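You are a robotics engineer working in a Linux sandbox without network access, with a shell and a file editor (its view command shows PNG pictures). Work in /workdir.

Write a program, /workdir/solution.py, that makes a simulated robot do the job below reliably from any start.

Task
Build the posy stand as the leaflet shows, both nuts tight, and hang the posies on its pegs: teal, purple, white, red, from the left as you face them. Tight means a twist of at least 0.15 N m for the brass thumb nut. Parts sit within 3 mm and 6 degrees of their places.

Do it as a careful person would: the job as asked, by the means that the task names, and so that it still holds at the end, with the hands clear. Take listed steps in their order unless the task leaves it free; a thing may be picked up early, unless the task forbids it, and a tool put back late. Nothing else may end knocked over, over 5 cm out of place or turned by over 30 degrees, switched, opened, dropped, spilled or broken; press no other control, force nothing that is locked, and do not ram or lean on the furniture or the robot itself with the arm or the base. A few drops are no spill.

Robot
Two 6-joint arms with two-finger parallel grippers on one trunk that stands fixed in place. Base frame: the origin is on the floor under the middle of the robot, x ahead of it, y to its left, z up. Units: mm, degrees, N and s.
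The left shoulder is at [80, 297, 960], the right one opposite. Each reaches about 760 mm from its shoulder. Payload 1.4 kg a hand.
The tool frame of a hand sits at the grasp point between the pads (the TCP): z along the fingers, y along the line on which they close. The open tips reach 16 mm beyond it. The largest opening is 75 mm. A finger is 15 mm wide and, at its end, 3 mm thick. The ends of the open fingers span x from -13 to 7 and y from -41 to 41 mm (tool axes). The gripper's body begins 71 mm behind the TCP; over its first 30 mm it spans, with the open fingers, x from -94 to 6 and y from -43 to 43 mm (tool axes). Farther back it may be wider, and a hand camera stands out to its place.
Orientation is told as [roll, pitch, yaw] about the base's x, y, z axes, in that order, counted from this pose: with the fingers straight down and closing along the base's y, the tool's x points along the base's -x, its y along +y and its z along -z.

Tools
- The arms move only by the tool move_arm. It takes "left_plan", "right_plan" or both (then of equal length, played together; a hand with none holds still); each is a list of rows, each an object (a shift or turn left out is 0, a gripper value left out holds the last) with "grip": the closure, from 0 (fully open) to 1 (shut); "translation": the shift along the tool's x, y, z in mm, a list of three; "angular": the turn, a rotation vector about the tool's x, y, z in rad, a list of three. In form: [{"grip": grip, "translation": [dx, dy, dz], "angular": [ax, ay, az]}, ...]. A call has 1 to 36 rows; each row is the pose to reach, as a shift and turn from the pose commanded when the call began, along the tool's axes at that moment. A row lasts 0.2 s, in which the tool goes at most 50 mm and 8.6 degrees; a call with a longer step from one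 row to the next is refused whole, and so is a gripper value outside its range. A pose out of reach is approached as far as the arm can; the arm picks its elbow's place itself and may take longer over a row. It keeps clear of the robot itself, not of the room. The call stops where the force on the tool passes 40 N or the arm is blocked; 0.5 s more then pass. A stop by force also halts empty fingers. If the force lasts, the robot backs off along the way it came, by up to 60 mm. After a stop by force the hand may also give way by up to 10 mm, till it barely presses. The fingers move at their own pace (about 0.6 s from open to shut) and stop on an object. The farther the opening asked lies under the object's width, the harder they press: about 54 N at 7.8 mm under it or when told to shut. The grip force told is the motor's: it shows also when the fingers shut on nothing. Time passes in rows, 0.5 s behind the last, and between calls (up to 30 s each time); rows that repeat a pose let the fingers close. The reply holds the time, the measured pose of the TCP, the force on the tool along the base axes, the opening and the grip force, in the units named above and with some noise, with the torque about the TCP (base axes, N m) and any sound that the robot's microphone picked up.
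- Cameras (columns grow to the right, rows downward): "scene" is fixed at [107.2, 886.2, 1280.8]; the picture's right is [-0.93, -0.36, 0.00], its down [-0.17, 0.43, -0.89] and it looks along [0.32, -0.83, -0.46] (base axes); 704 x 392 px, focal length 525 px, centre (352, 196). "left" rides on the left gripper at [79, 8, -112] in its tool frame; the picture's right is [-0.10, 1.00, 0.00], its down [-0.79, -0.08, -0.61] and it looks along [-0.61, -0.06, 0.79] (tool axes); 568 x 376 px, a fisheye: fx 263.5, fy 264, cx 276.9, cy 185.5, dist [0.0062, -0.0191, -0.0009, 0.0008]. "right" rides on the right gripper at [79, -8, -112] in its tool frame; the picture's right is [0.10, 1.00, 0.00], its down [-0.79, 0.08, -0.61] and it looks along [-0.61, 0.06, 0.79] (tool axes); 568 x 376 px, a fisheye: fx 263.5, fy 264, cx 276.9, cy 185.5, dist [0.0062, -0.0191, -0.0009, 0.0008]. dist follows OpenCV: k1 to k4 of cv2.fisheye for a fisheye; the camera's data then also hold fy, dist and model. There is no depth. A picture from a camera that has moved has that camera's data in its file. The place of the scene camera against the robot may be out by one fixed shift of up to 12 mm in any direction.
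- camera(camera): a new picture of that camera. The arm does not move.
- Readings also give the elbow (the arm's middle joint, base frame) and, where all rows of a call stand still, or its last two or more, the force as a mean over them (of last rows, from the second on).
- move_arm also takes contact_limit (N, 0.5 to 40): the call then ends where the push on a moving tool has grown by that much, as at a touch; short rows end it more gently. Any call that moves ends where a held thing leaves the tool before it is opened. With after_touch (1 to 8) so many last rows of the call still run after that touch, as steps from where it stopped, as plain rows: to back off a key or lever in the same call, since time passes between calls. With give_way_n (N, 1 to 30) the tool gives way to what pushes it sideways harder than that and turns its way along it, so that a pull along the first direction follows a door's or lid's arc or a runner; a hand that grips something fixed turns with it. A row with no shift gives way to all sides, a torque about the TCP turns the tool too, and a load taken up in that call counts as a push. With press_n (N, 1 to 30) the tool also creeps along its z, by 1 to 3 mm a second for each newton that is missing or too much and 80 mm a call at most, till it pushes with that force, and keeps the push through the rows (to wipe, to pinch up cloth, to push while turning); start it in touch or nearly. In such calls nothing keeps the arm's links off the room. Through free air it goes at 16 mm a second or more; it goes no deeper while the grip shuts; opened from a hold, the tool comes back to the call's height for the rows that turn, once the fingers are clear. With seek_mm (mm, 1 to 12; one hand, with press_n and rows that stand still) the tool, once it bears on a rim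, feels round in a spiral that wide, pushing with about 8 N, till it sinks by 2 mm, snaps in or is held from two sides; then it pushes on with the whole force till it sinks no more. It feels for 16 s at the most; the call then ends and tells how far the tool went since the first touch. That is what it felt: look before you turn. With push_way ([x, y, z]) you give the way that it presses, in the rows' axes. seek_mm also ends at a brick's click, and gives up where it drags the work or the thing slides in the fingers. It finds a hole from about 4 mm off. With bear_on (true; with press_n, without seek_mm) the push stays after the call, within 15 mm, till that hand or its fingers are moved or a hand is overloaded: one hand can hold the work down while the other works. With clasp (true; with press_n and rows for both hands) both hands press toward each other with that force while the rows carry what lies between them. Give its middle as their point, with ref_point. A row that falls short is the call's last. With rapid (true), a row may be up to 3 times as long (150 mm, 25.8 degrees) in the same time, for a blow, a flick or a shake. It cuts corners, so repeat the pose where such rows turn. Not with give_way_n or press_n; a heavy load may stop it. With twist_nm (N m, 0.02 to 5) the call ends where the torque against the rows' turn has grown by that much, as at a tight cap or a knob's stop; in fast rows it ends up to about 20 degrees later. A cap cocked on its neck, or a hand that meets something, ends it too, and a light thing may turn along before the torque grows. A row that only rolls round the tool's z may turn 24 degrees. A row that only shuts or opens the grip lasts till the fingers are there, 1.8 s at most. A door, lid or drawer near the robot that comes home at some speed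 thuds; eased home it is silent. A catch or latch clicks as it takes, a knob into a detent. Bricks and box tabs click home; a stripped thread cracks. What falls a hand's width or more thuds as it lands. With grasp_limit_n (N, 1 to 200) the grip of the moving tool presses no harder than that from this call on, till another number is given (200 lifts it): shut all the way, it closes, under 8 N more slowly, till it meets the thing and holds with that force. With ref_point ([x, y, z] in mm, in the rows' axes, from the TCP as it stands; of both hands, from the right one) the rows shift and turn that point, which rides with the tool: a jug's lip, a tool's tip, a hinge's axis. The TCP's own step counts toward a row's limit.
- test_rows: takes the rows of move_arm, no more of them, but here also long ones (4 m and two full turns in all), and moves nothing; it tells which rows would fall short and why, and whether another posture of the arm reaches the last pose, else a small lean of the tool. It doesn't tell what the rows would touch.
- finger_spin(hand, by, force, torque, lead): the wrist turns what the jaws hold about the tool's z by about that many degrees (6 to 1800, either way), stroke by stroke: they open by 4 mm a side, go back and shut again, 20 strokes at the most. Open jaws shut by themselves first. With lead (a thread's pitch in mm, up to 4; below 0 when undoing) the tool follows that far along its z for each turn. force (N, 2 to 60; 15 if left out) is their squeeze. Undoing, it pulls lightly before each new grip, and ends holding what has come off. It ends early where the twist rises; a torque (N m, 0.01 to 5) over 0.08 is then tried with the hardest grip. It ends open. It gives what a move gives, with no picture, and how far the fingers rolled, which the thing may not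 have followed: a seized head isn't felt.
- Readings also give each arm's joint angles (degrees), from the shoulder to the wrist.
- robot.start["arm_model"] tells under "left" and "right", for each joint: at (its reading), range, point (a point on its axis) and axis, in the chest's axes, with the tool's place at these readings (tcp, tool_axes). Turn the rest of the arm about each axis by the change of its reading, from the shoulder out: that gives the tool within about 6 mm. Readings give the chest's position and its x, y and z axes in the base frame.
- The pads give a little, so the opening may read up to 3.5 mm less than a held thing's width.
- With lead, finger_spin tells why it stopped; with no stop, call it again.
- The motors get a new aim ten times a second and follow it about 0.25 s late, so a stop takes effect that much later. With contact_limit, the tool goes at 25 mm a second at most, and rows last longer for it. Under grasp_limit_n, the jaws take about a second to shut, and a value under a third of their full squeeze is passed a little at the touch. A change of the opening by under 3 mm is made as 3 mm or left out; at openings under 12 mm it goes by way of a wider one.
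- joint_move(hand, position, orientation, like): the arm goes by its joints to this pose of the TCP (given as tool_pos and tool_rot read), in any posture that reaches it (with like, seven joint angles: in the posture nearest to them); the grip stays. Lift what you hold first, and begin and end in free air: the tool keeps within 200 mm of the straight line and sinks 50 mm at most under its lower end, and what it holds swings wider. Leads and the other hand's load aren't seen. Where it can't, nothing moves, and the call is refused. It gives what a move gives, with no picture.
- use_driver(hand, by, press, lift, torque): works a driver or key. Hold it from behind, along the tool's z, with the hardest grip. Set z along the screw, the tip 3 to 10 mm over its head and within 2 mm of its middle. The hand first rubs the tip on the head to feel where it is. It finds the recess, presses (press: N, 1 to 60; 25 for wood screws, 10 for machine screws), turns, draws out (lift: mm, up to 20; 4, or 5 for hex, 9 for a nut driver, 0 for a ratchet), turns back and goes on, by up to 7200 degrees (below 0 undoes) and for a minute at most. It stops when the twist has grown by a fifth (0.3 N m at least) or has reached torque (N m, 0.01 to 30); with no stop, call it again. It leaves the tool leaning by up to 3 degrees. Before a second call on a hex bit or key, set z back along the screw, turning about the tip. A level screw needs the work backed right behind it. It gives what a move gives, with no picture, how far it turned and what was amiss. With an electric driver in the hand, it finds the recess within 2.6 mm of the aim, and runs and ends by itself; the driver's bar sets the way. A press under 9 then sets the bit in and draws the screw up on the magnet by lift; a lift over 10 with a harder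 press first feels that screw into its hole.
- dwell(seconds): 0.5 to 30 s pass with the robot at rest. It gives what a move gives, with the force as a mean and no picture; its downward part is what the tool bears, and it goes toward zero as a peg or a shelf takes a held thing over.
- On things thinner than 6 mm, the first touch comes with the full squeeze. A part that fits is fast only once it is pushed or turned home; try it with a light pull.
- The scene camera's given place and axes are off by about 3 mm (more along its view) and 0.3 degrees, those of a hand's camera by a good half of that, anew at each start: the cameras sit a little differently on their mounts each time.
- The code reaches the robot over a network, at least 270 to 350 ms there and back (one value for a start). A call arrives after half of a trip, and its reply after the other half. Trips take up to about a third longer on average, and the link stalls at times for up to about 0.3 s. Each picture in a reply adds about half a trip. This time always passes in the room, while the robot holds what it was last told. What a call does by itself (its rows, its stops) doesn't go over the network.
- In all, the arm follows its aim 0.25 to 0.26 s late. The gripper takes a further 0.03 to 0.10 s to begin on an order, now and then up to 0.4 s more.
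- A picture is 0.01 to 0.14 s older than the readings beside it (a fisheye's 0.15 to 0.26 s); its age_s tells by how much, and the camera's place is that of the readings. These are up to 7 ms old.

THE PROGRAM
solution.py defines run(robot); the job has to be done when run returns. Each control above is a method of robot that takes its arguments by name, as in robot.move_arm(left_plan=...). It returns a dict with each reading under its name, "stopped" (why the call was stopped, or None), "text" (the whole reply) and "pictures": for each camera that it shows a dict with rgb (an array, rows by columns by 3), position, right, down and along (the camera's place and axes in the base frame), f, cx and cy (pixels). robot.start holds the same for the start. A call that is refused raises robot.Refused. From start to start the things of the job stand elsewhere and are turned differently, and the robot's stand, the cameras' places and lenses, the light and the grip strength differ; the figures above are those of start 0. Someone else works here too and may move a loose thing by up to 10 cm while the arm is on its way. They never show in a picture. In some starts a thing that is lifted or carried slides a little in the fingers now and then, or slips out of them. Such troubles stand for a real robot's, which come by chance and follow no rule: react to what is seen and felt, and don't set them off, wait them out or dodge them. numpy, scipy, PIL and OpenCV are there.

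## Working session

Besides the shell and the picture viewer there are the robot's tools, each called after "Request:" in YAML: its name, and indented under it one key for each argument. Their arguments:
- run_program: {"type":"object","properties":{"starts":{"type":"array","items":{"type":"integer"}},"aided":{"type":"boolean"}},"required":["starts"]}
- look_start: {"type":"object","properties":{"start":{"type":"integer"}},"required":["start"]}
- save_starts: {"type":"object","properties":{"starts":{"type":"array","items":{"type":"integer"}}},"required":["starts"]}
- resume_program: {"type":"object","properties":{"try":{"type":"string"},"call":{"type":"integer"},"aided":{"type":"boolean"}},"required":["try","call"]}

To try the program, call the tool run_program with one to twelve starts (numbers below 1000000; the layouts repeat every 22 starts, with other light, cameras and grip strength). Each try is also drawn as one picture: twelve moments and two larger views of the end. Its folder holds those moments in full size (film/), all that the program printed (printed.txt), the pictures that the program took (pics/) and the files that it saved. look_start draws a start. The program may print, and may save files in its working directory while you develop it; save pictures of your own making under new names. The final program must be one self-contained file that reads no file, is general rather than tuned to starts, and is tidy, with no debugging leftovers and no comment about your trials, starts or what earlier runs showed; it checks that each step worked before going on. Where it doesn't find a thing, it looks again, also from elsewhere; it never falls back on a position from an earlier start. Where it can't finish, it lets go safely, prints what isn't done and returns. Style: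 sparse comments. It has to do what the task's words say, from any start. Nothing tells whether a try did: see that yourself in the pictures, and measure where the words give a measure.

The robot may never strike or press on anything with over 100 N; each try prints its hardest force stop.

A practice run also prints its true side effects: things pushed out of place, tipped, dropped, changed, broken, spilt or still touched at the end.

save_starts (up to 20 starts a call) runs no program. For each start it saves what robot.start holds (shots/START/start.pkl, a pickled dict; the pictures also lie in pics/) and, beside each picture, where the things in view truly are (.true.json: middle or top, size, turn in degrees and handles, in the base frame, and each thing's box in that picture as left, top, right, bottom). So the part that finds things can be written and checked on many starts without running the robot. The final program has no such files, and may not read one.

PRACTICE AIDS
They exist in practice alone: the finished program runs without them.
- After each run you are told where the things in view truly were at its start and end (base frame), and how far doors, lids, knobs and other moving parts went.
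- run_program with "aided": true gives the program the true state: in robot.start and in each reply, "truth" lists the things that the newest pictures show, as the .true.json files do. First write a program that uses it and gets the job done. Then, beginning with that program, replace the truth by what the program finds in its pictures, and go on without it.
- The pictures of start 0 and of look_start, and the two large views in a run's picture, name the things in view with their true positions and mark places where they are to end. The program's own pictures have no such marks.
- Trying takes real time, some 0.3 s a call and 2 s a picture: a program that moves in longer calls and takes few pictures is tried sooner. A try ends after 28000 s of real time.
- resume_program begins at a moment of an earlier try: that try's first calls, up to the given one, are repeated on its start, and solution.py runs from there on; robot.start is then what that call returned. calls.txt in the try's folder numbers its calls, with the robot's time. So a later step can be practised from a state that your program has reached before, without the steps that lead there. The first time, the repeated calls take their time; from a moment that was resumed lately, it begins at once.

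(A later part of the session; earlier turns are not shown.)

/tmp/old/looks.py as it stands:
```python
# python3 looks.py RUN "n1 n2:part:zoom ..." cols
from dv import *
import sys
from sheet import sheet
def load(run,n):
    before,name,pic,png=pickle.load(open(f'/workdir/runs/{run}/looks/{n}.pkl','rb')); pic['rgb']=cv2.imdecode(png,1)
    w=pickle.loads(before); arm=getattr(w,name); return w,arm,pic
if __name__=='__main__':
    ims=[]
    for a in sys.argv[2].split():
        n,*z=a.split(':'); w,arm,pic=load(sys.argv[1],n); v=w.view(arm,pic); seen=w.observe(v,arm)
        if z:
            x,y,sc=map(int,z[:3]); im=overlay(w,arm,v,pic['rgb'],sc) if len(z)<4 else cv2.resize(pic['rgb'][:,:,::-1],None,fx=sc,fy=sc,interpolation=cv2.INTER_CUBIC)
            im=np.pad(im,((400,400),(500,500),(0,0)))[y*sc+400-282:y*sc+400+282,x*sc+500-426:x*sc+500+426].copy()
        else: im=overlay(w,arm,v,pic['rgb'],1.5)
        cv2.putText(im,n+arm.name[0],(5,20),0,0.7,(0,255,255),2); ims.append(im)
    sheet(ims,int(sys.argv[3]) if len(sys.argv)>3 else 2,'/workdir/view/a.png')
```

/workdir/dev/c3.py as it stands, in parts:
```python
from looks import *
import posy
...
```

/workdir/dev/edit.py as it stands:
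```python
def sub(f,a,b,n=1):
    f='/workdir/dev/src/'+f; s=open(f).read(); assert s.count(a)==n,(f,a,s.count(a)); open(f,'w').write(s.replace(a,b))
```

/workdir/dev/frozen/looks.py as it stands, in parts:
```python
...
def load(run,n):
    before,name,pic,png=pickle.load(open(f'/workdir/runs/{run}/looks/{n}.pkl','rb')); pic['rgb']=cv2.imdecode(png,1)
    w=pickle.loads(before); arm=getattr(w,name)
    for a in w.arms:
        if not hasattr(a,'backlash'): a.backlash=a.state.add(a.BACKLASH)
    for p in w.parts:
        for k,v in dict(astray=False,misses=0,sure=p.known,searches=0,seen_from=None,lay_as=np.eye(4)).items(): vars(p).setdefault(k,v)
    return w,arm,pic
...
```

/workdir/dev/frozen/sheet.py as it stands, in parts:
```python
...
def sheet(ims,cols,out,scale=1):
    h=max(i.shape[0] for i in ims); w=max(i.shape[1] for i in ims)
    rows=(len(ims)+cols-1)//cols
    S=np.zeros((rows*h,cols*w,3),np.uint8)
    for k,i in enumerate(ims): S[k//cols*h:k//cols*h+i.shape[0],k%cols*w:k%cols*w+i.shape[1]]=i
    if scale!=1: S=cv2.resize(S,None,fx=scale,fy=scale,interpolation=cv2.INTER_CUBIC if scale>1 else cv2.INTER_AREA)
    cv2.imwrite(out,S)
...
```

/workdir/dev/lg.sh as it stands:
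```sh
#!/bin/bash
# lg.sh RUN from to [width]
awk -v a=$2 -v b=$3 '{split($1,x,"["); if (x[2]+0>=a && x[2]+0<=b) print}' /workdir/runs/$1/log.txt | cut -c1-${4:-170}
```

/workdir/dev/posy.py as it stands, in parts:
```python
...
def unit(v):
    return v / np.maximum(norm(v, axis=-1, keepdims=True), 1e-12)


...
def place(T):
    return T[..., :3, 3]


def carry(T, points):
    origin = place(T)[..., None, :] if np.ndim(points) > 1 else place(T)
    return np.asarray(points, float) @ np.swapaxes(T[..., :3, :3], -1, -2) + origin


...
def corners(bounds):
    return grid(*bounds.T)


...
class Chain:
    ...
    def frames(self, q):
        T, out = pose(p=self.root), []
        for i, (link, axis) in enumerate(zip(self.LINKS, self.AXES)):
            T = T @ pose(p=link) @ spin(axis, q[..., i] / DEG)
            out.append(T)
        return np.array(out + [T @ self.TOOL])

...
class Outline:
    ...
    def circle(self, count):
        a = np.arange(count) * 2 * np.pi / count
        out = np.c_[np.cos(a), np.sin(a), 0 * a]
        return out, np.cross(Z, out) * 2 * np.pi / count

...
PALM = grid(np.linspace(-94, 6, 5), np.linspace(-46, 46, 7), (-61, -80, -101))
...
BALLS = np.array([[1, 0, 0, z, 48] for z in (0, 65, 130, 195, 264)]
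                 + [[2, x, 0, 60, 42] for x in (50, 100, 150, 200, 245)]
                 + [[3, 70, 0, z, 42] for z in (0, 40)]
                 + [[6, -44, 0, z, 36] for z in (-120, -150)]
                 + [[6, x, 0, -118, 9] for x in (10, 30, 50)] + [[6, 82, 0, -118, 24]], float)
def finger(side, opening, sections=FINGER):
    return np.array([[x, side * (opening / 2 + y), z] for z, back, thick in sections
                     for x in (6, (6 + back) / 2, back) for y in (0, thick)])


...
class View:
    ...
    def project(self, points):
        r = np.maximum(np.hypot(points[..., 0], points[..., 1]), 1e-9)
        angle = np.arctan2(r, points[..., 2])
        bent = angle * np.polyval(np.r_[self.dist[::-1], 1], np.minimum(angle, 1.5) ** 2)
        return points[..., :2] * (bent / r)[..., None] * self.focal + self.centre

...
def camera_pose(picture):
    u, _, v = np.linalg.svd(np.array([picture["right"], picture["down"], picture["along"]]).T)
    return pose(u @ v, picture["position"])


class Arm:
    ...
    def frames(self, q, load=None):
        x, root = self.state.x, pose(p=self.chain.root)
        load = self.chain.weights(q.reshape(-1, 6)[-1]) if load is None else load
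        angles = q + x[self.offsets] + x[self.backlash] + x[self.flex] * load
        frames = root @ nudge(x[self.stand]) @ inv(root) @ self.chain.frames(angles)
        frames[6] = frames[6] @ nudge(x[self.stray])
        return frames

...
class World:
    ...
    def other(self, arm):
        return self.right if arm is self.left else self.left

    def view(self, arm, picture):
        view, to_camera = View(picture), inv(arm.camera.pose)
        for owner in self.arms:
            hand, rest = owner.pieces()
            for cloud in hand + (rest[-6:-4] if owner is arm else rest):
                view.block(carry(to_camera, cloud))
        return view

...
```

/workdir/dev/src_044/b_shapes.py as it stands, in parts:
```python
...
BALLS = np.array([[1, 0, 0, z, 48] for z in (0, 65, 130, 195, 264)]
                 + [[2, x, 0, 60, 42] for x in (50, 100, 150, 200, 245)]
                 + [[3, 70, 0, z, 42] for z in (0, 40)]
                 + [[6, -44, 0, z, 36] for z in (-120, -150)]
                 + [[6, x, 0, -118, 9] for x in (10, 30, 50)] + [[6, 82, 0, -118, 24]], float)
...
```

View /workdir/view/a.png

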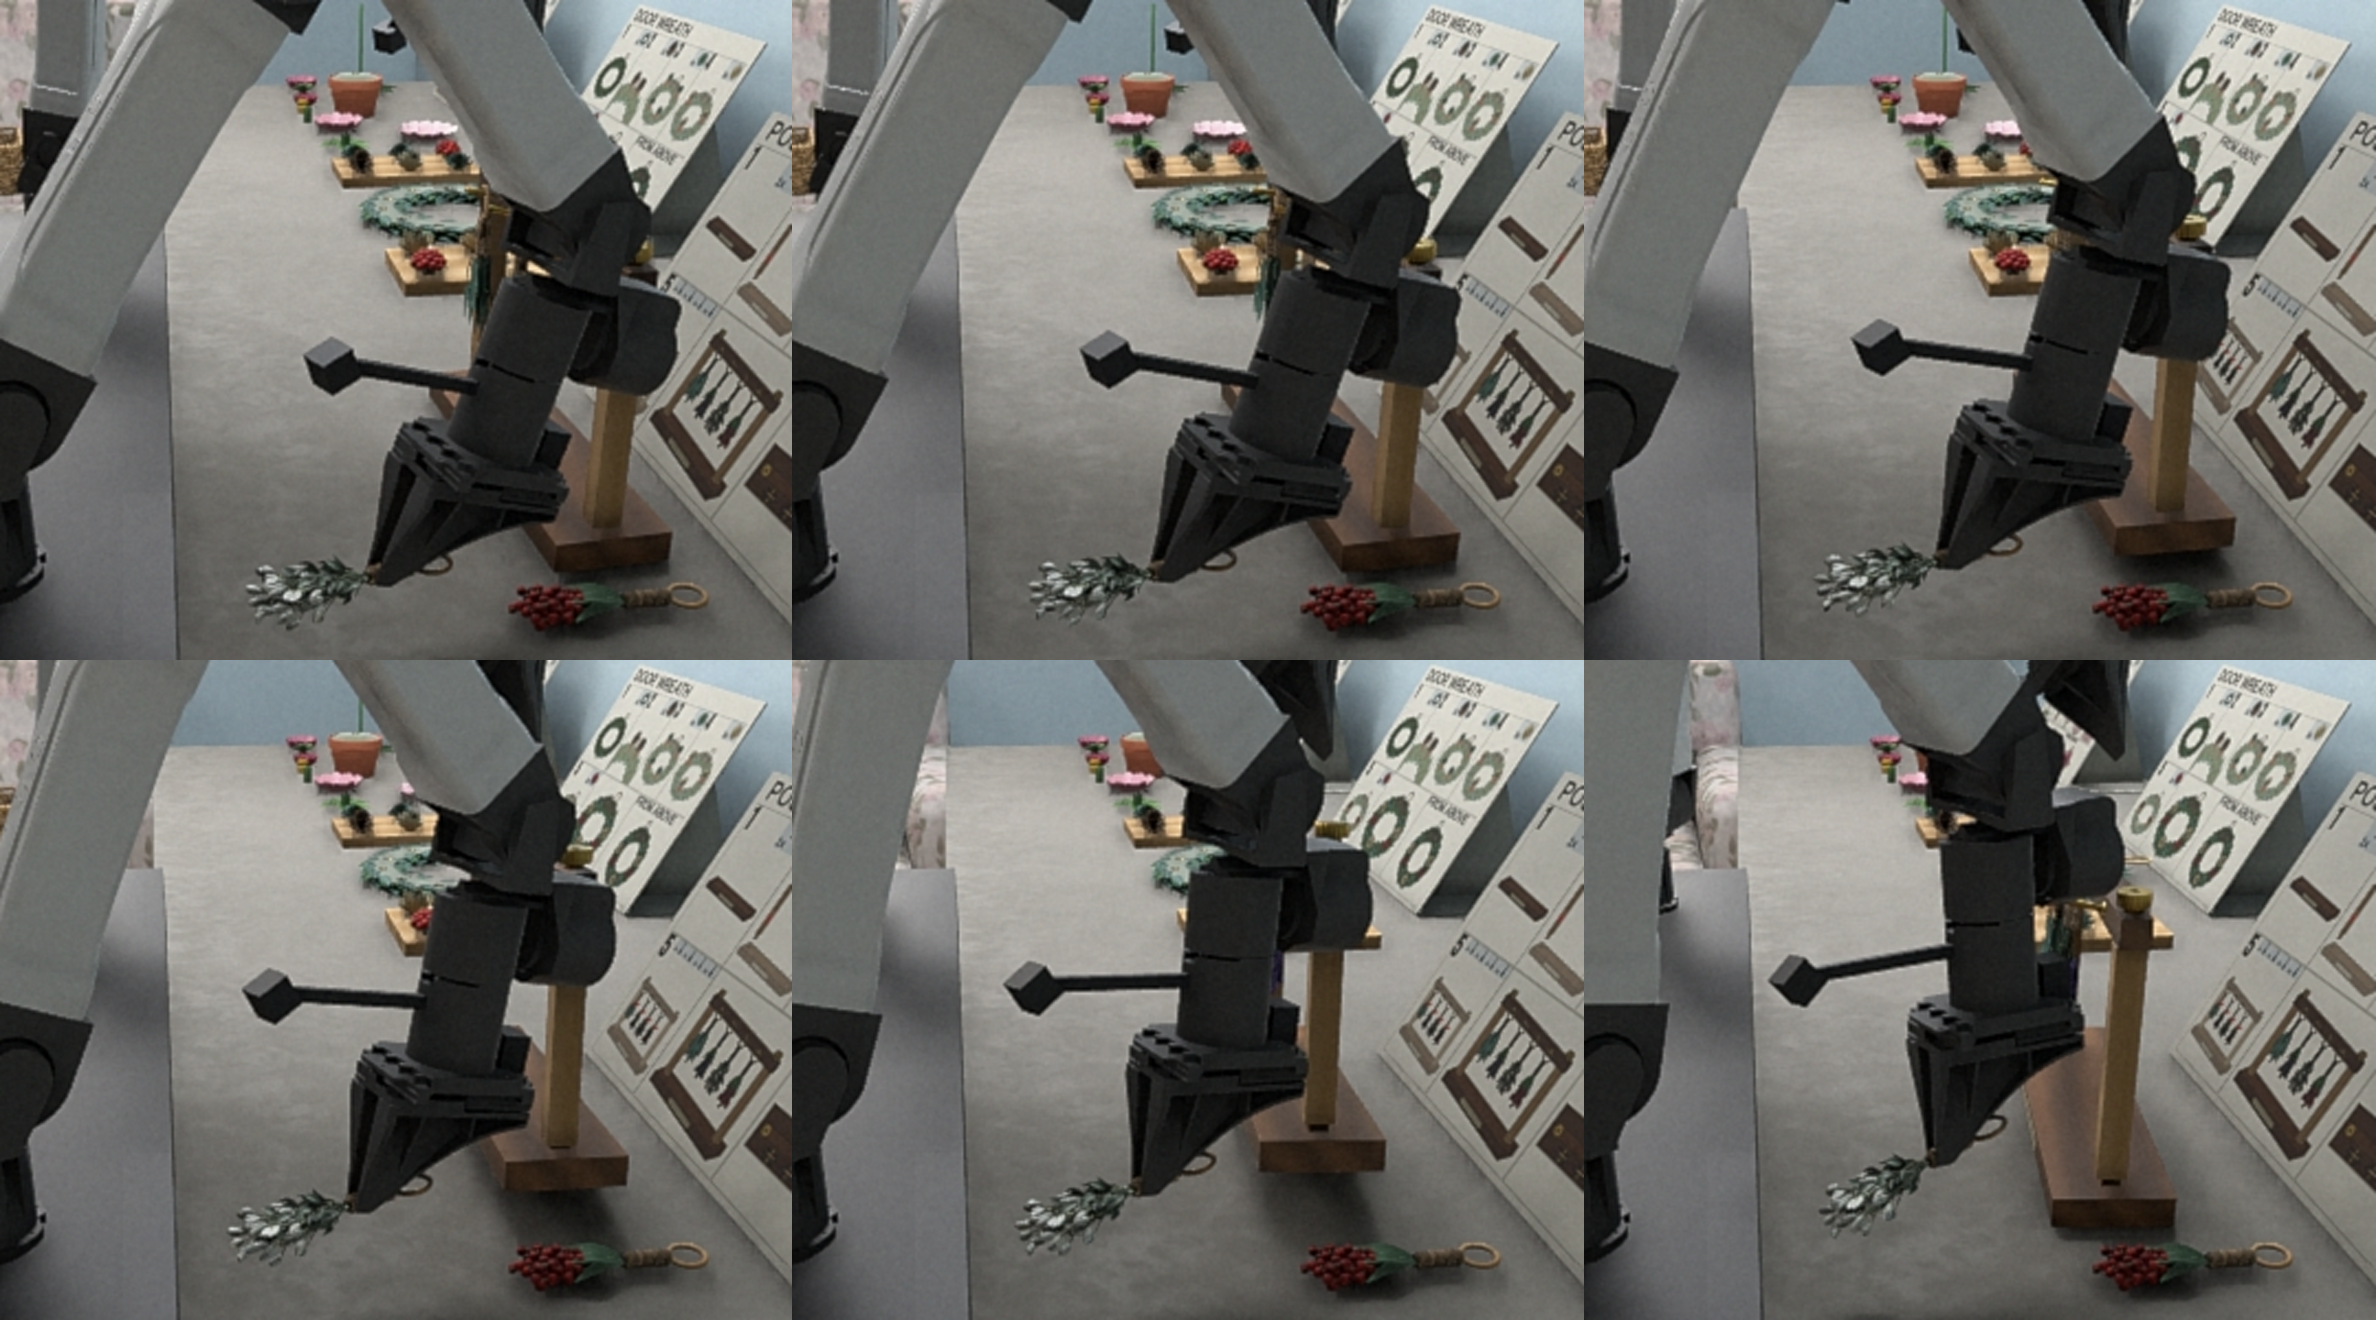

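```bash
cd /workdir/dev; ls ../runs/046_start269/pics | head -5; cat > c4.py <<'E'
from looks import *
import posy
run='045_start269'
M=pickle.load(open(f'/workdir/runs/046_start269/motion.pkl','rb')) if os.path.exists('/workdir/runs/046_start269/motion.pkl') else None
M0=pickle.load(open(f'/workdir/runs/{run}/motion.pkl','rb')); m=[m for m in M0 if m[0]==789][0]
w,_,_=load(run,792); arm=w.right
js=sorted(glob.glob('/workdir/runs/046_start269/pics/*scene.json')); c=json.load(open(js[0])); print(c)
C=camera_pose(c); f=c['f']
ims=[]
for k,q in ((0,m[2]),(12,m[4][11]),(22,m[4][21])):
    im=cv2.resize(cv2.imread(f'/workdir/runs/046_start269/rp_{k:02d}.png'),None,fx=3,fy=3,interpolation=cv2.INTER_CUBIC)
    im=np.uint8(255*(im/255)**0.6)
    def pr(p): p=carry(inv(C),p); return (p[...,:2]/p[...,2:]*f+[c['cx'],c['cy']]+.5)*3,p[...,2]
    fr=arm.frames(q)
    for b in BALLS:
        uv,z=pr(carry(fr[int(b[0])],b[1:4])); cv2.circle(im,tuple(np.int32(uv)),int(b[4]*f/z*3),(0,255,255),1)
    for p in np.vstack([PALM,finger(1,11),finger(-1,11)]):
        cv2.circle(im,tuple(np.int32(pr(carry(fr[6],p))[0])),2,(0,255,0),-1)
    if k==0:
      for P in (w.rail,w.base,*w.nuts):
        for p in corners(P.kind.solids[0]): cv2.circle(im,tuple(np.int32(pr(carry(P.pose,p))[0])),3,(0,0,255),-1)
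    ims.append(im[:900,800:1600])
sheet(ims,3,'/workdir/view/a.png')
E
sed -i 's/^from looks import \*/from looks import *\nimport os/' c4.py; python3 c4.py
```

```text
855_scene.json
855_scene.png
857_scene.json
857_scene.png
859_scene.json
{'position': [170.2, -852.1, 1195.6], 'right': [0.9905, -0.1374, 0.0], 'down': [-0.0595, -0.4289, -0.9014], 'along': [0.1238, 0.8928, -0.433], 'f': 538.5, 'cx': 352.0, 'cy': 196.0, 'age_s': 0.11}
```

View /workdir/view/a.png

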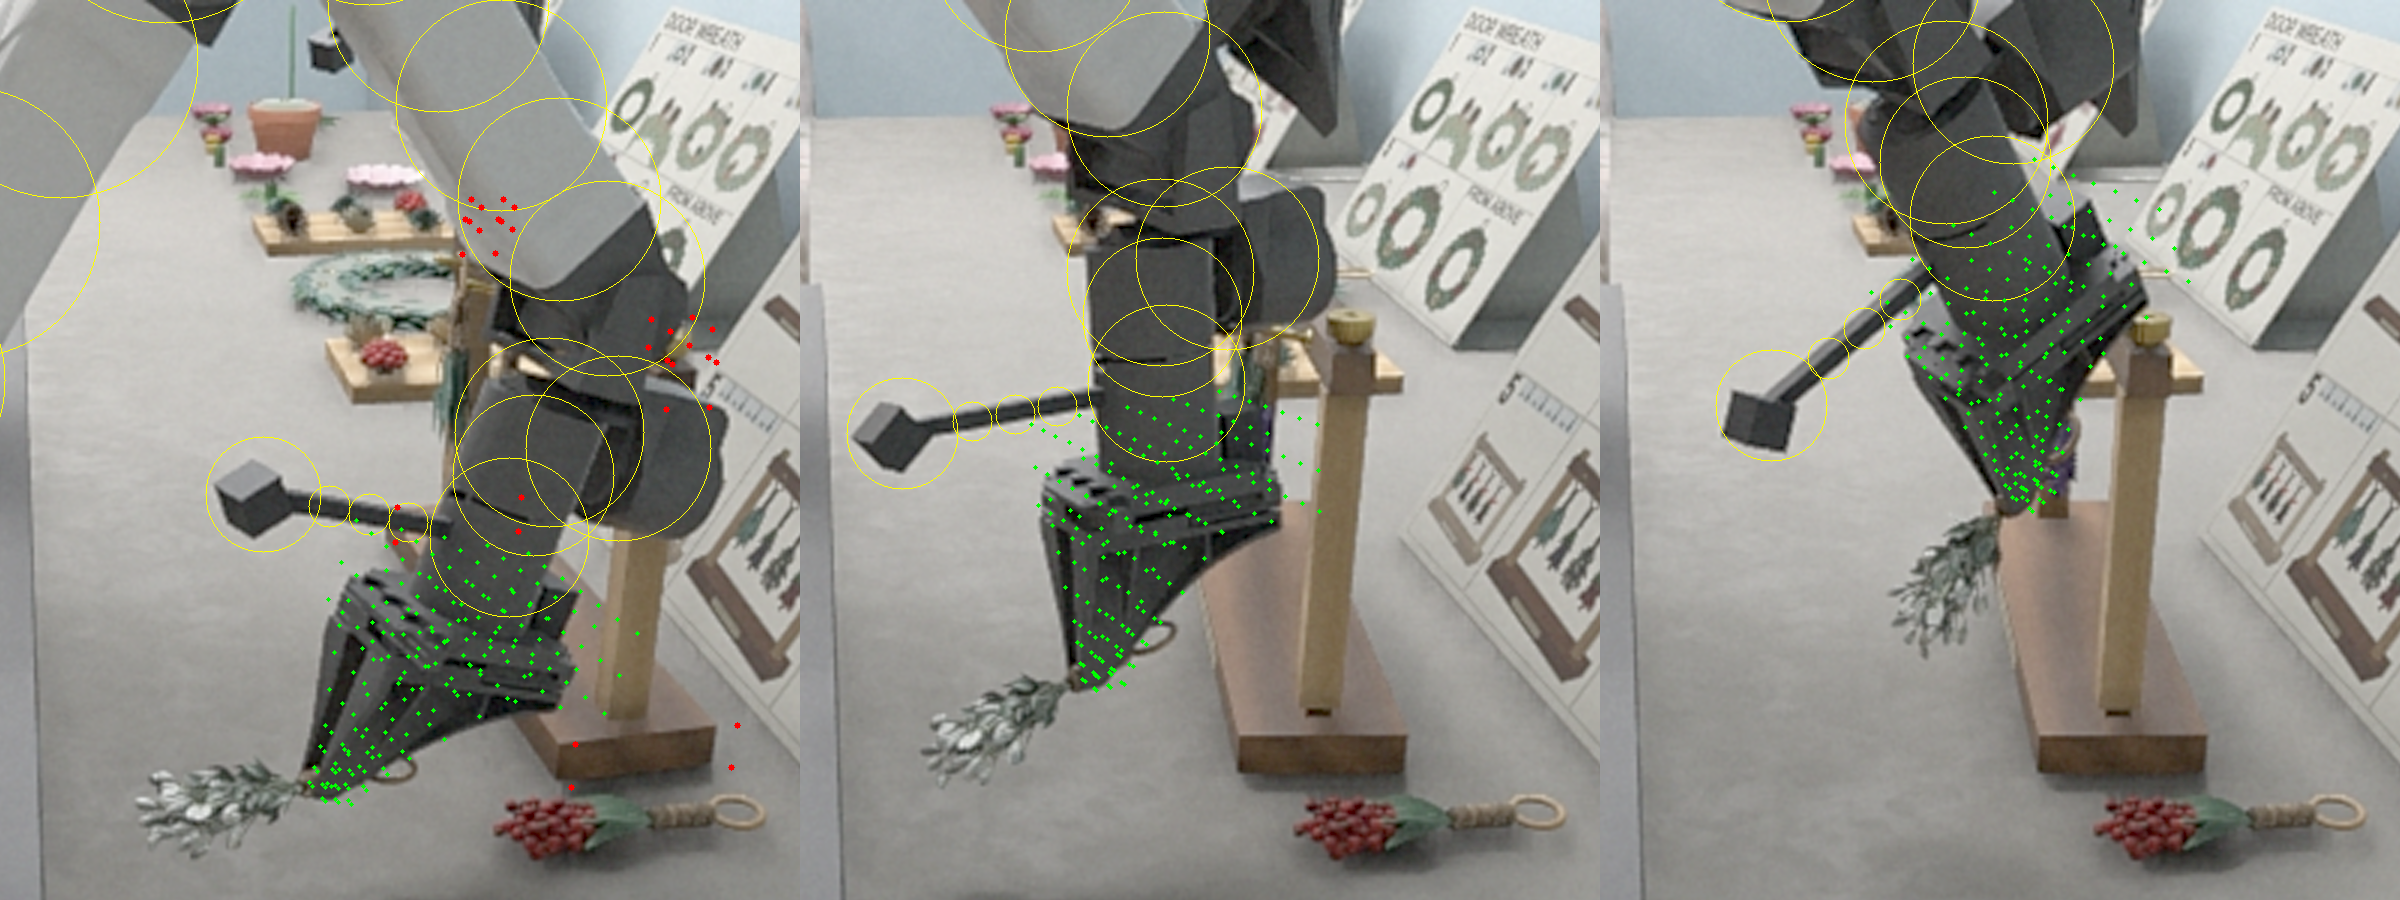

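```bash
cd /workdir/dev; cat > c5.py <<'E'
from looks import *
import re
c=[]
for run in ['045_start252','045_start253','045_start255','045_start256','045_start257','045_start258']:
    for f in glob.glob(f'/workdir/runs/{run}/looks/*.pkl'):
        before,name,pic,png=pickle.load(open(f,'rb')); w=pickle.loads(before); arm=getattr(w,name); o=w.other(arm); fr=o.frames(o.q)
        p=carry(inv(arm.camera.pose)@fr[3],(50,0,30)); 
        a=np.arctan2(np.hypot(*p[:2]),p[2])/DEG
        if a<52 and abs(np.arctan2(p[1],p[2]))<34*DEG and (p[1]<0 or abs(p[0])>0.5*p[2]): c.append((run,int(re.findall(r'(\d+)\.pkl',f)[0]),unit(carry(inv(fr[3]),place(arm.camera.pose))-(50,0,30)),norm(p)))
print(len(c)); pickle.dump(c,open('c5.pkl','wb'))
ch=[0]
for _ in range(5): ch.append(int(np.argmin([max(abs(x[2]@c[i][2]) for i in ch) for x in c])))
for i in ch: print(c[i])
E
python3 c5.py
```

```text
17
('045_start252', 535, array([ 0.28,  0.96, -0.1 ]), np.float64(576.440513980345))
('045_start253', 474, array([ 0.61, -0.73, -0.29]), np.float64(292.69527717785144))
('045_start256', 115, array([-0.07, -0.77, -0.64]), np.float64(294.05701743411873))
('045_start255', 73, array([ 0.43,  0.72, -0.54]), np.float64(341.8985061084362))
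('045_start253', 767, array([ 0.28,  0.87, -0.4 ]), np.float64(608.3116927705631))
('045_start256', 167, array([ 0.45,  0.88, -0.13]), np.float64(816.4563600652932))
```

```bash
cd /workdir/dev; cat > c6.py <<'E'
from looks import *
NEW=np.array(eval(sys.argv[1]),float) if len(sys.argv)>1 else BALLS
c=sorted(pickle.load(open('c5.pkl','rb')),key=lambda x:x[3])[:9]; ims=[]
for run,n,d,r in c:
    w,arm,pic=load(run,n); v=w.view(arm,pic); o=w.other(arm); fr=o.frames(o.q); T=inv(arm.camera.pose); s=3
    im=cv2.resize(np.uint8(255*(pic['rgb'][:,:,::-1]/255)**0.6),None,fx=s,fy=s,interpolation=cv2.INTER_CUBIC)
    for b in NEW:
        p=carry(T@fr[int(b[0])],b[1:4]); u=unit(np.cross(p,Z+0.01*X)); vv=np.cross(unit(p),u); a=np.linspace(0,6.3,40)[:,None]
        cv2.polylines(im,[np.int32((v.project(p+b[4]*(np.cos(a)*u+np.sin(a)*vv))+.5)*s)],True,(0,255,255),1)
    for p in PALM: cv2.circle(im,tuple(np.int32((v.project(carry(T@fr[6],p))+.5)*s)),2,(0,255,0),-1)
    x,y=np.int32(v.project(carry(T@fr[3],(50,0,30)))*s); im=np.pad(im,((300,300),(300,300),(0,0)))[y:y+600,x:x+600].copy()
    cv2.putText(im,str(d.round(1))+' %d'%r,(5,20),0,0.7,(0,255,255),2); ims.append(im)
sheet(ims,3,'/workdir/view/a.png')
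E
python3 c6.py
```

```text
(no output)
```

View /workdir/view/a.png

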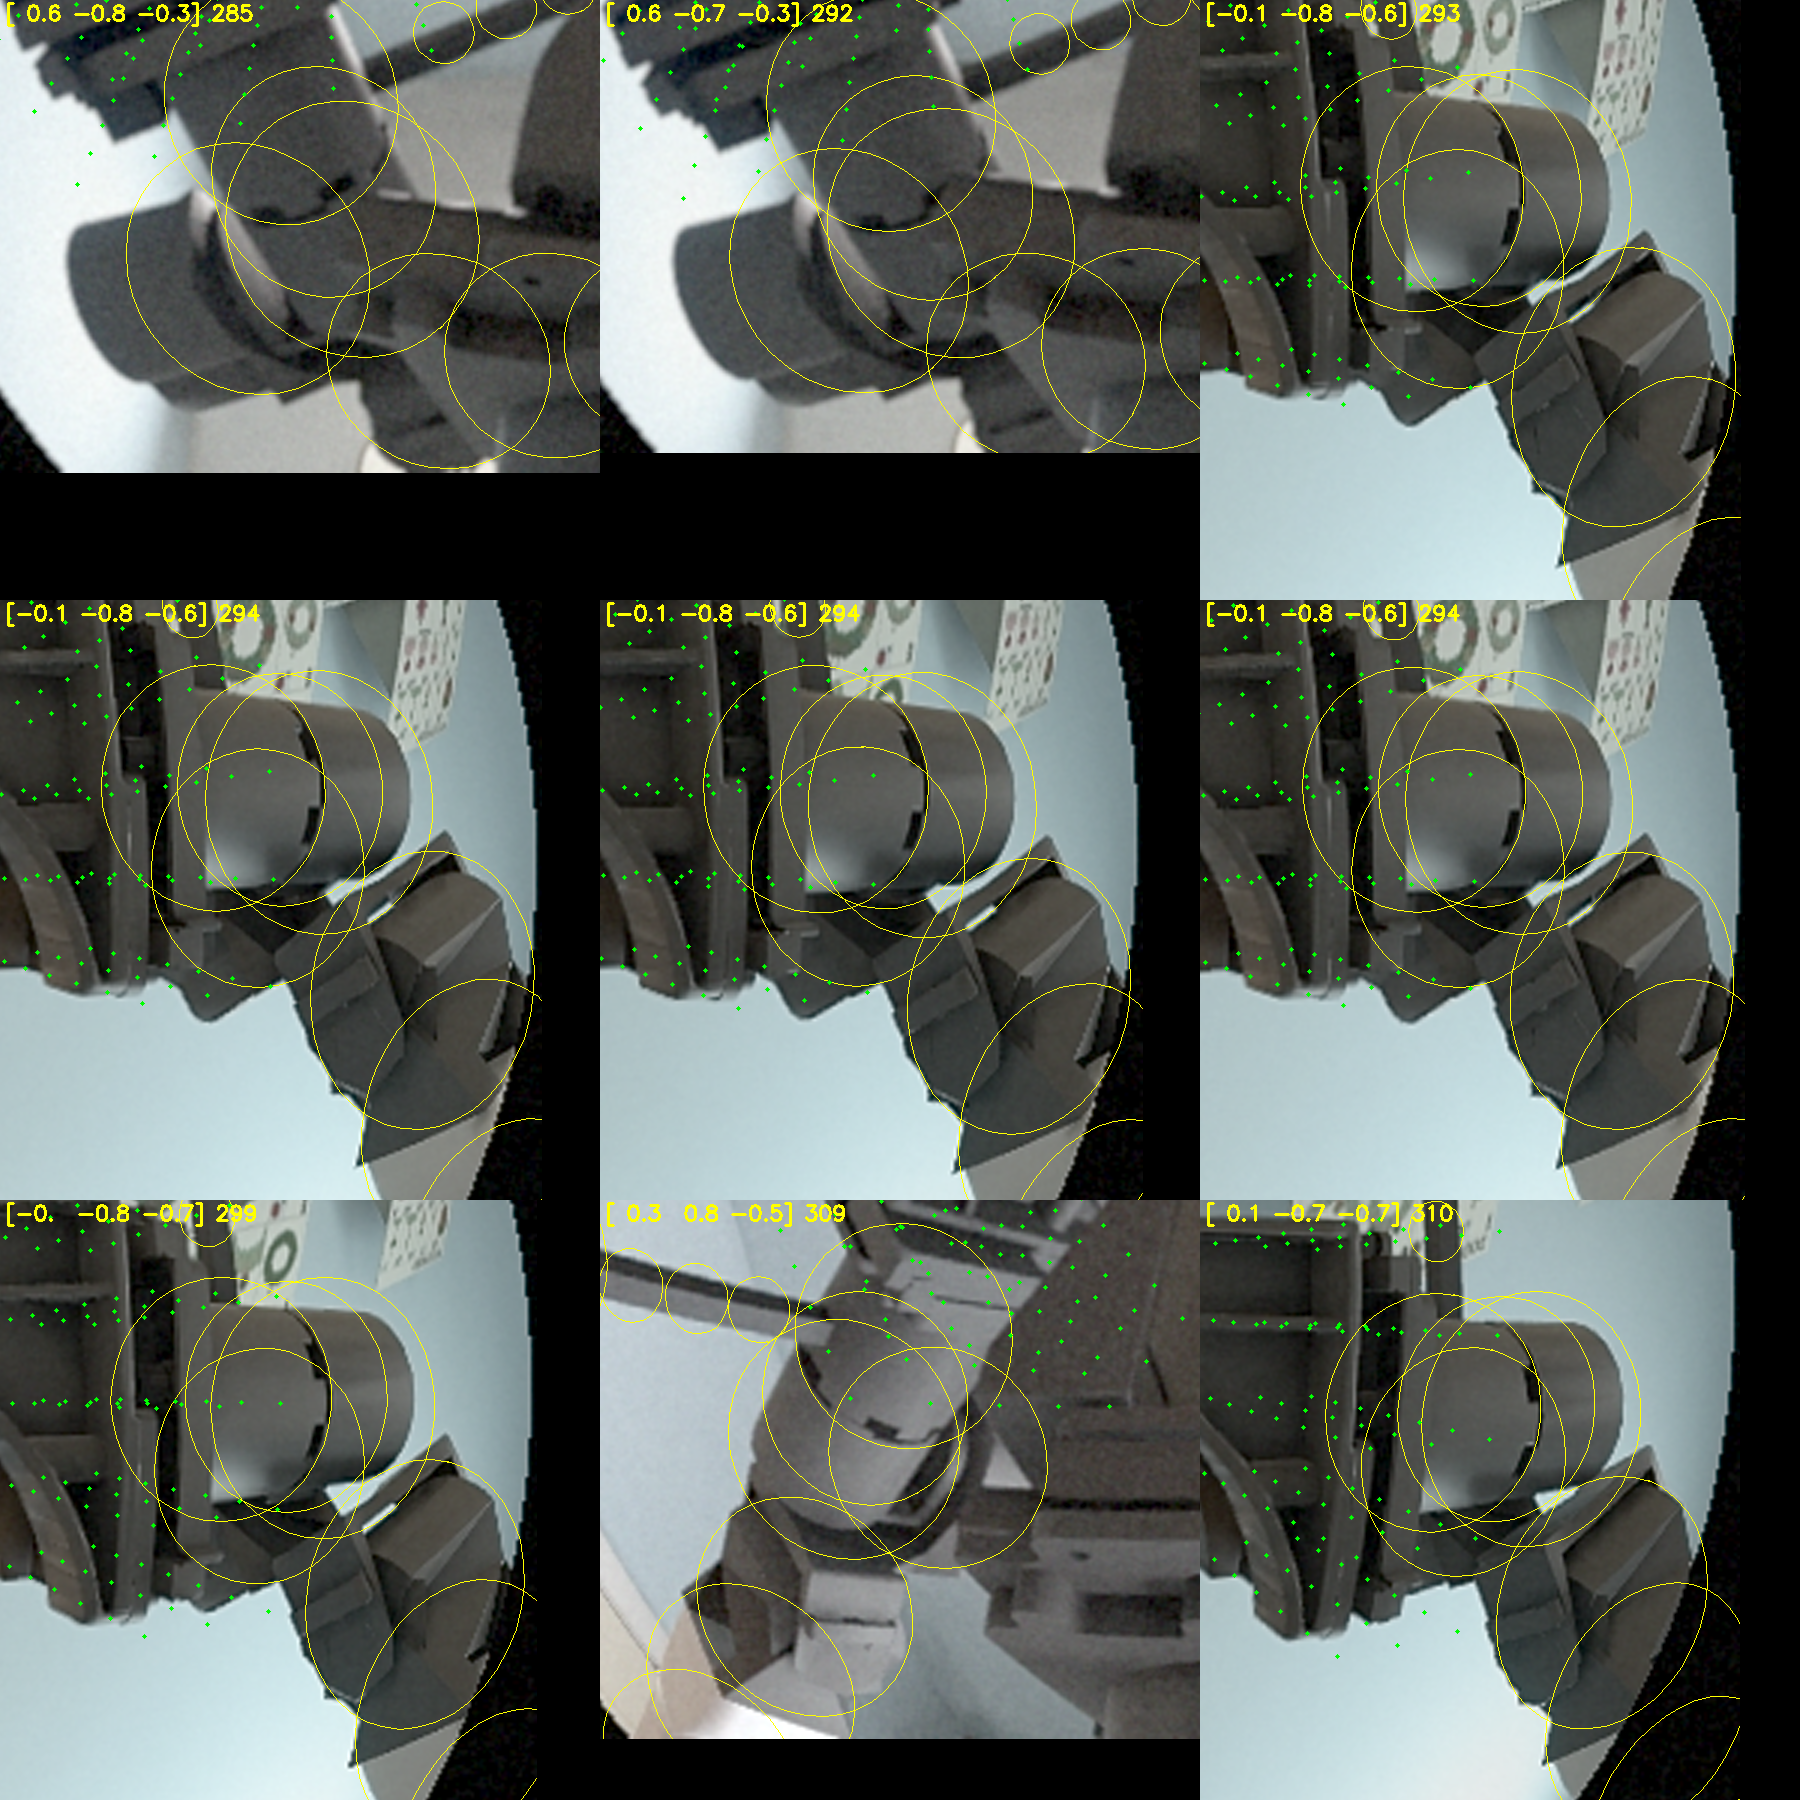

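```bash
cd /workdir/dev; python3 - <<'E'
from edit import sub
sub('b_shapes.py','''                 + [[2, x, 0, 60, 42] for x in (50, 100, 150, 200, 245)]
                 + [[3, 70, 0, z, 42] for z in (0, 40)]
''','''                 + [[2, x, 0, 60, 44] for x in (50, 100, 150, 200)]
                 + [[3, 0, 0, 0, 50], [3, 30, 0, 20, 44], [3, 70, 0, 0, 42], [3, 70, 0, 35, 44], [3, 66, 0, 68, 48]]
''')
E
python3 build.py; sed -i 's/key=lambda x:x\[3\])\[:9\]/key=lambda x:x[3]); c=[c[i] for i in (0,2,7,9,10,11)]/' c6.py; python3 c6.py
```

```text
(no output)
```

View /workdir/view/a.png

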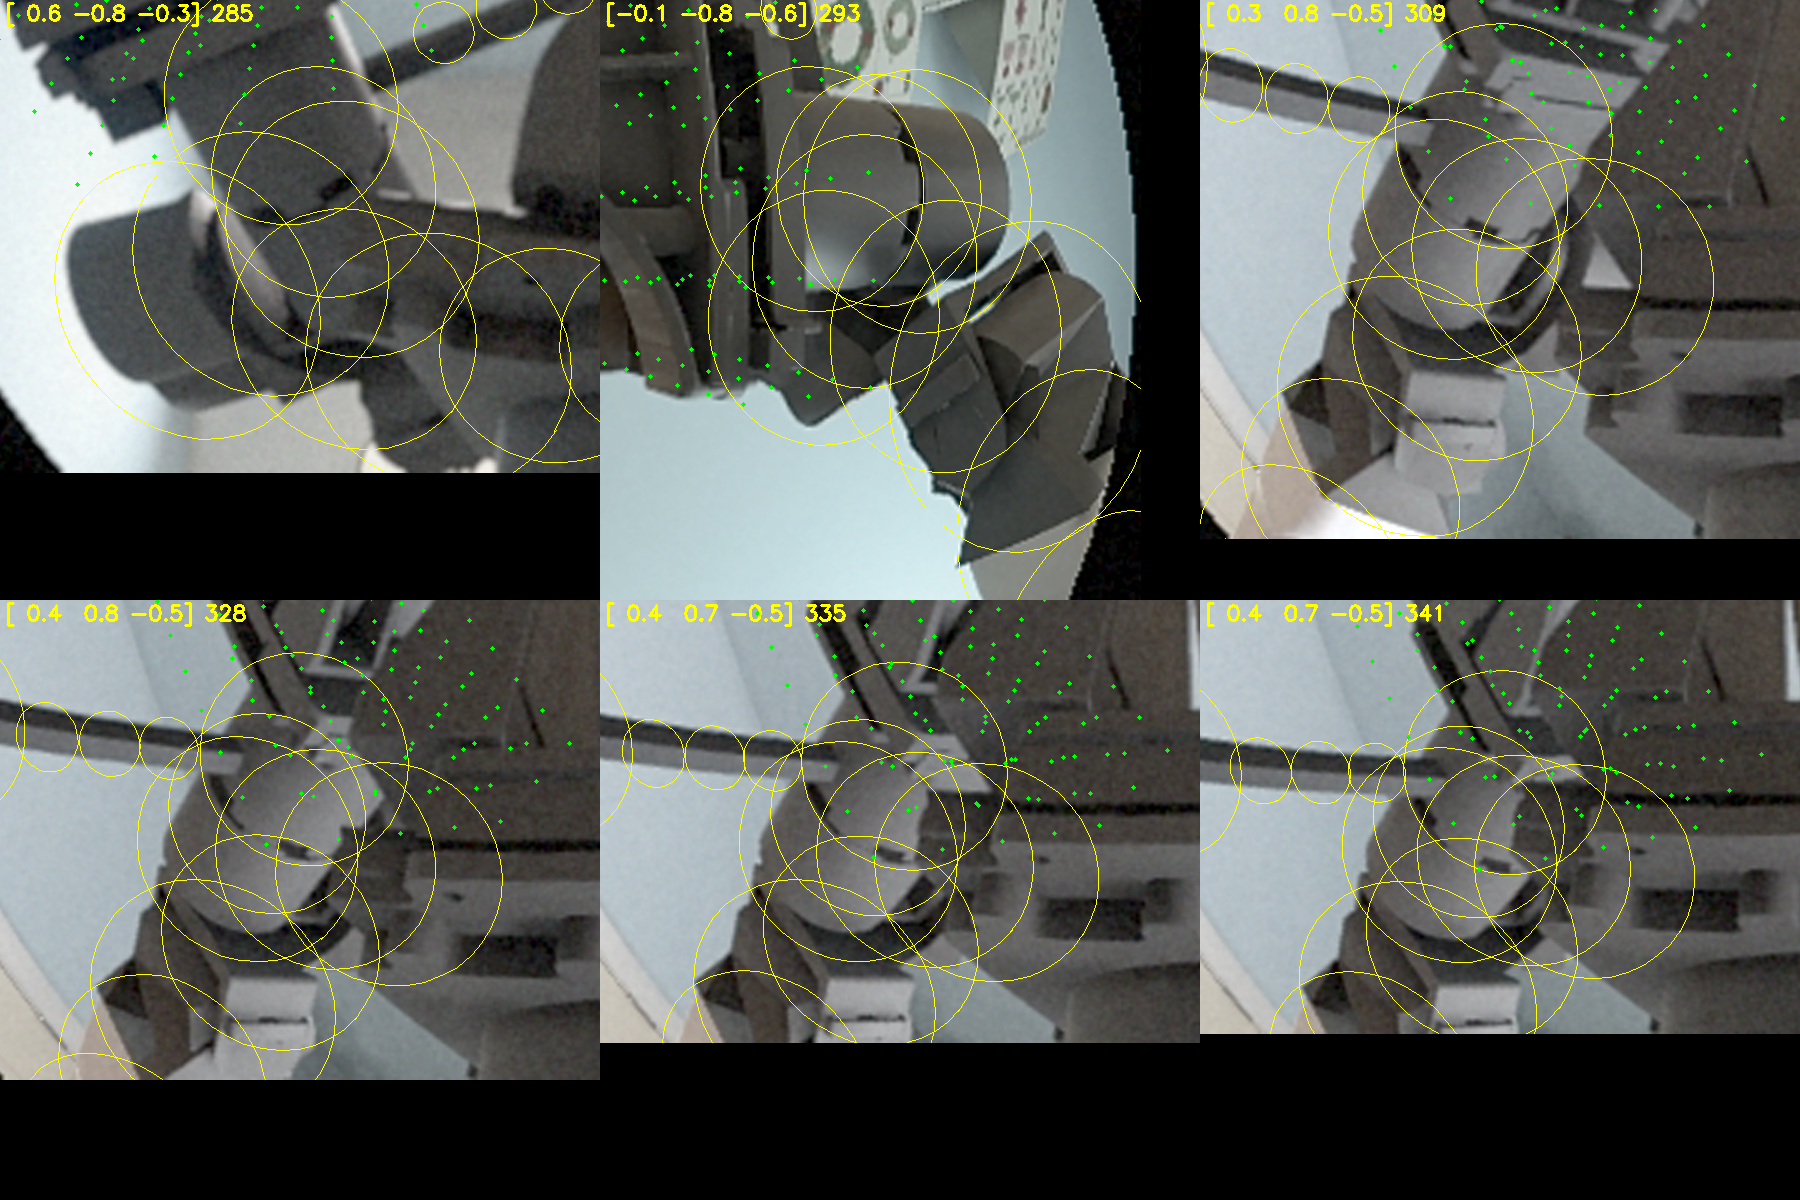

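```bash
cd /workdir/dev; cat r1.py r2.py; ./lg.sh 045_start269 857 920 | grep look | head -20
```

```text
# r1.py RUN "n.." KIND : astray recognition of candidates
from looks import *
import time
run=[r.split('/')[-1] for r in glob.glob('/workdir/runs/*'+sys.argv[1])][-1]; kind=globals()[sys.argv[3]]; ims=[]
for n in sys.argv[2].split():
    w,arm,pic=load(run,n); v=w.view(arm,pic)
    for p in w.parts:
        if p.kind is kind and p.parent is None: p.known=p.sure=False
    w.measure(v,arm,[p for p in w.parts if p.known]); cam=arm.camera.pose
    v2=v.without([(k,U) for k,U in w.around(arm,[]) if k.length>=kind.length])
    try: print(n,'truth',[(t['centre'],t['yaw'],t['tilt']) for t in json.load(open(f'/workdir/runs/{run}/looks/{n}.json')) if kind.name in t['name']])
    except FileNotFoundError: pass
    for T in candidates(v2,cam,kind):
        t=time.time(); e,worth,lead=w.recognise(v2,cam,kind,T,True,[a for a in w.around(arm,[]) if a[0] is not BASE])
        if worth>0.6:
            P=cam@e.pose; print('   ',carry(P,kind.middle).round(),'up',P[:3,2].round(2),'x',P[:3,0].round(2),f'worth {worth:.2f} lead {lead:.2f} dist {norm(place(e.pose)):.0f} elev {np.arcsin(unit(place(cam-P))[2])/DEG:.0f} {time.time()-t:.1f}s')
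            sc=int(np.clip(130/np.ptp(e.uv,axis=0).max()*1.6,1,8)); c=e.uv.mean(0)
            im=cv2.resize(pic['rgb'][:,:,::-1],None,fx=sc,fy=sc,interpolation=cv2.INTER_CUBIC); raw=im.copy()
            for uv,o,k,s in zip(e.uv,e.offset,e.quality,e.sort): cv2.circle(im,tuple(np.int32(((uv+.5)*sc-.5)*16)),24,((0,255,0),(255,255,0),(255,0,255))[s] if abs(o)<1.2 and k>0.3 else (0,0,255),-1,cv2.LINE_AA,4)
            for x in (raw,im):
                x=np.pad(x,((140,140),(140,140),(0,0)))[int(c[1]*sc):int(c[1]*sc)+280,int(c[0]*sc):int(c[0]*sc)+280].copy(); cv2.putText(x,f'{n} {worth:.2f} {lead:.2f} up {P[2,2]:.1f}',(3,15),0,0.5,(0,255,255),1); ims.append(x)
if ims: sheet(ims[:24],6,'/workdir/view/a.png')
# r2.py RUN "n.." name index : why a known part is not made sure
from looks import *
run=[r.split('/')[-1] for r in glob.glob('/workdir/runs/*'+sys.argv[1])][-1]; kind=globals()[sys.argv[3]]
for n in sys.argv[2].split():
    w,arm,pic=load(run,n); v=w.view(arm,pic); w.measure(v,arm,[p for p in w.parts if p.known]); cam=arm.camera.pose
    parts=[p for p in w.parts if p.kind is kind and not p.sure]
    v2=v.without([(k,U) for k,U in w.around(arm,parts) if k.length>=kind.length])
    for T in candidates(v2,cam,kind):
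        e,worth,lead=w.recognise(v2,cam,kind,T,any(p.astray for p in parts),w.around(arm,parts))
        if e and e.match>0.5:
            P=cam@e.pose; r,g,b=np.median(sample(v.rgb,v.project(carry(e.pose,kind.core)[None]))[0],0)
            print(n,carry(P,kind.middle).round(),'yaw %.0f'%yaw_of(P),f'worth {worth:.2f} lead {lead:.2f} match {e.match:.2f} weakest {e.weakest:.2f} firm {e.firm:.2f} share {e.share:.2f} hue {(r-g)/max(r-b,1):.2f} dist {norm(place(e.pose)):.0f}')
[860 2597] look right  1.7s
[863 2604] look right  2.5s
[866 2611] look right  2.2s
[869 2618] look right  2.8s
[874 2641] look left  2.0s
[879 2662] look right  2.4s
[883 2678] look right  1.7s
[888 2696] look left  2.2s
[892 2707] look right  2.3s
[896 2723] look left  2.0s
[901 2744] look right  1.7s
[906 2765] look left  1.8s
[911 2787] look right  2.2s
[916 2806] look right  2.0s
[920 2822] look right  2.2s
```

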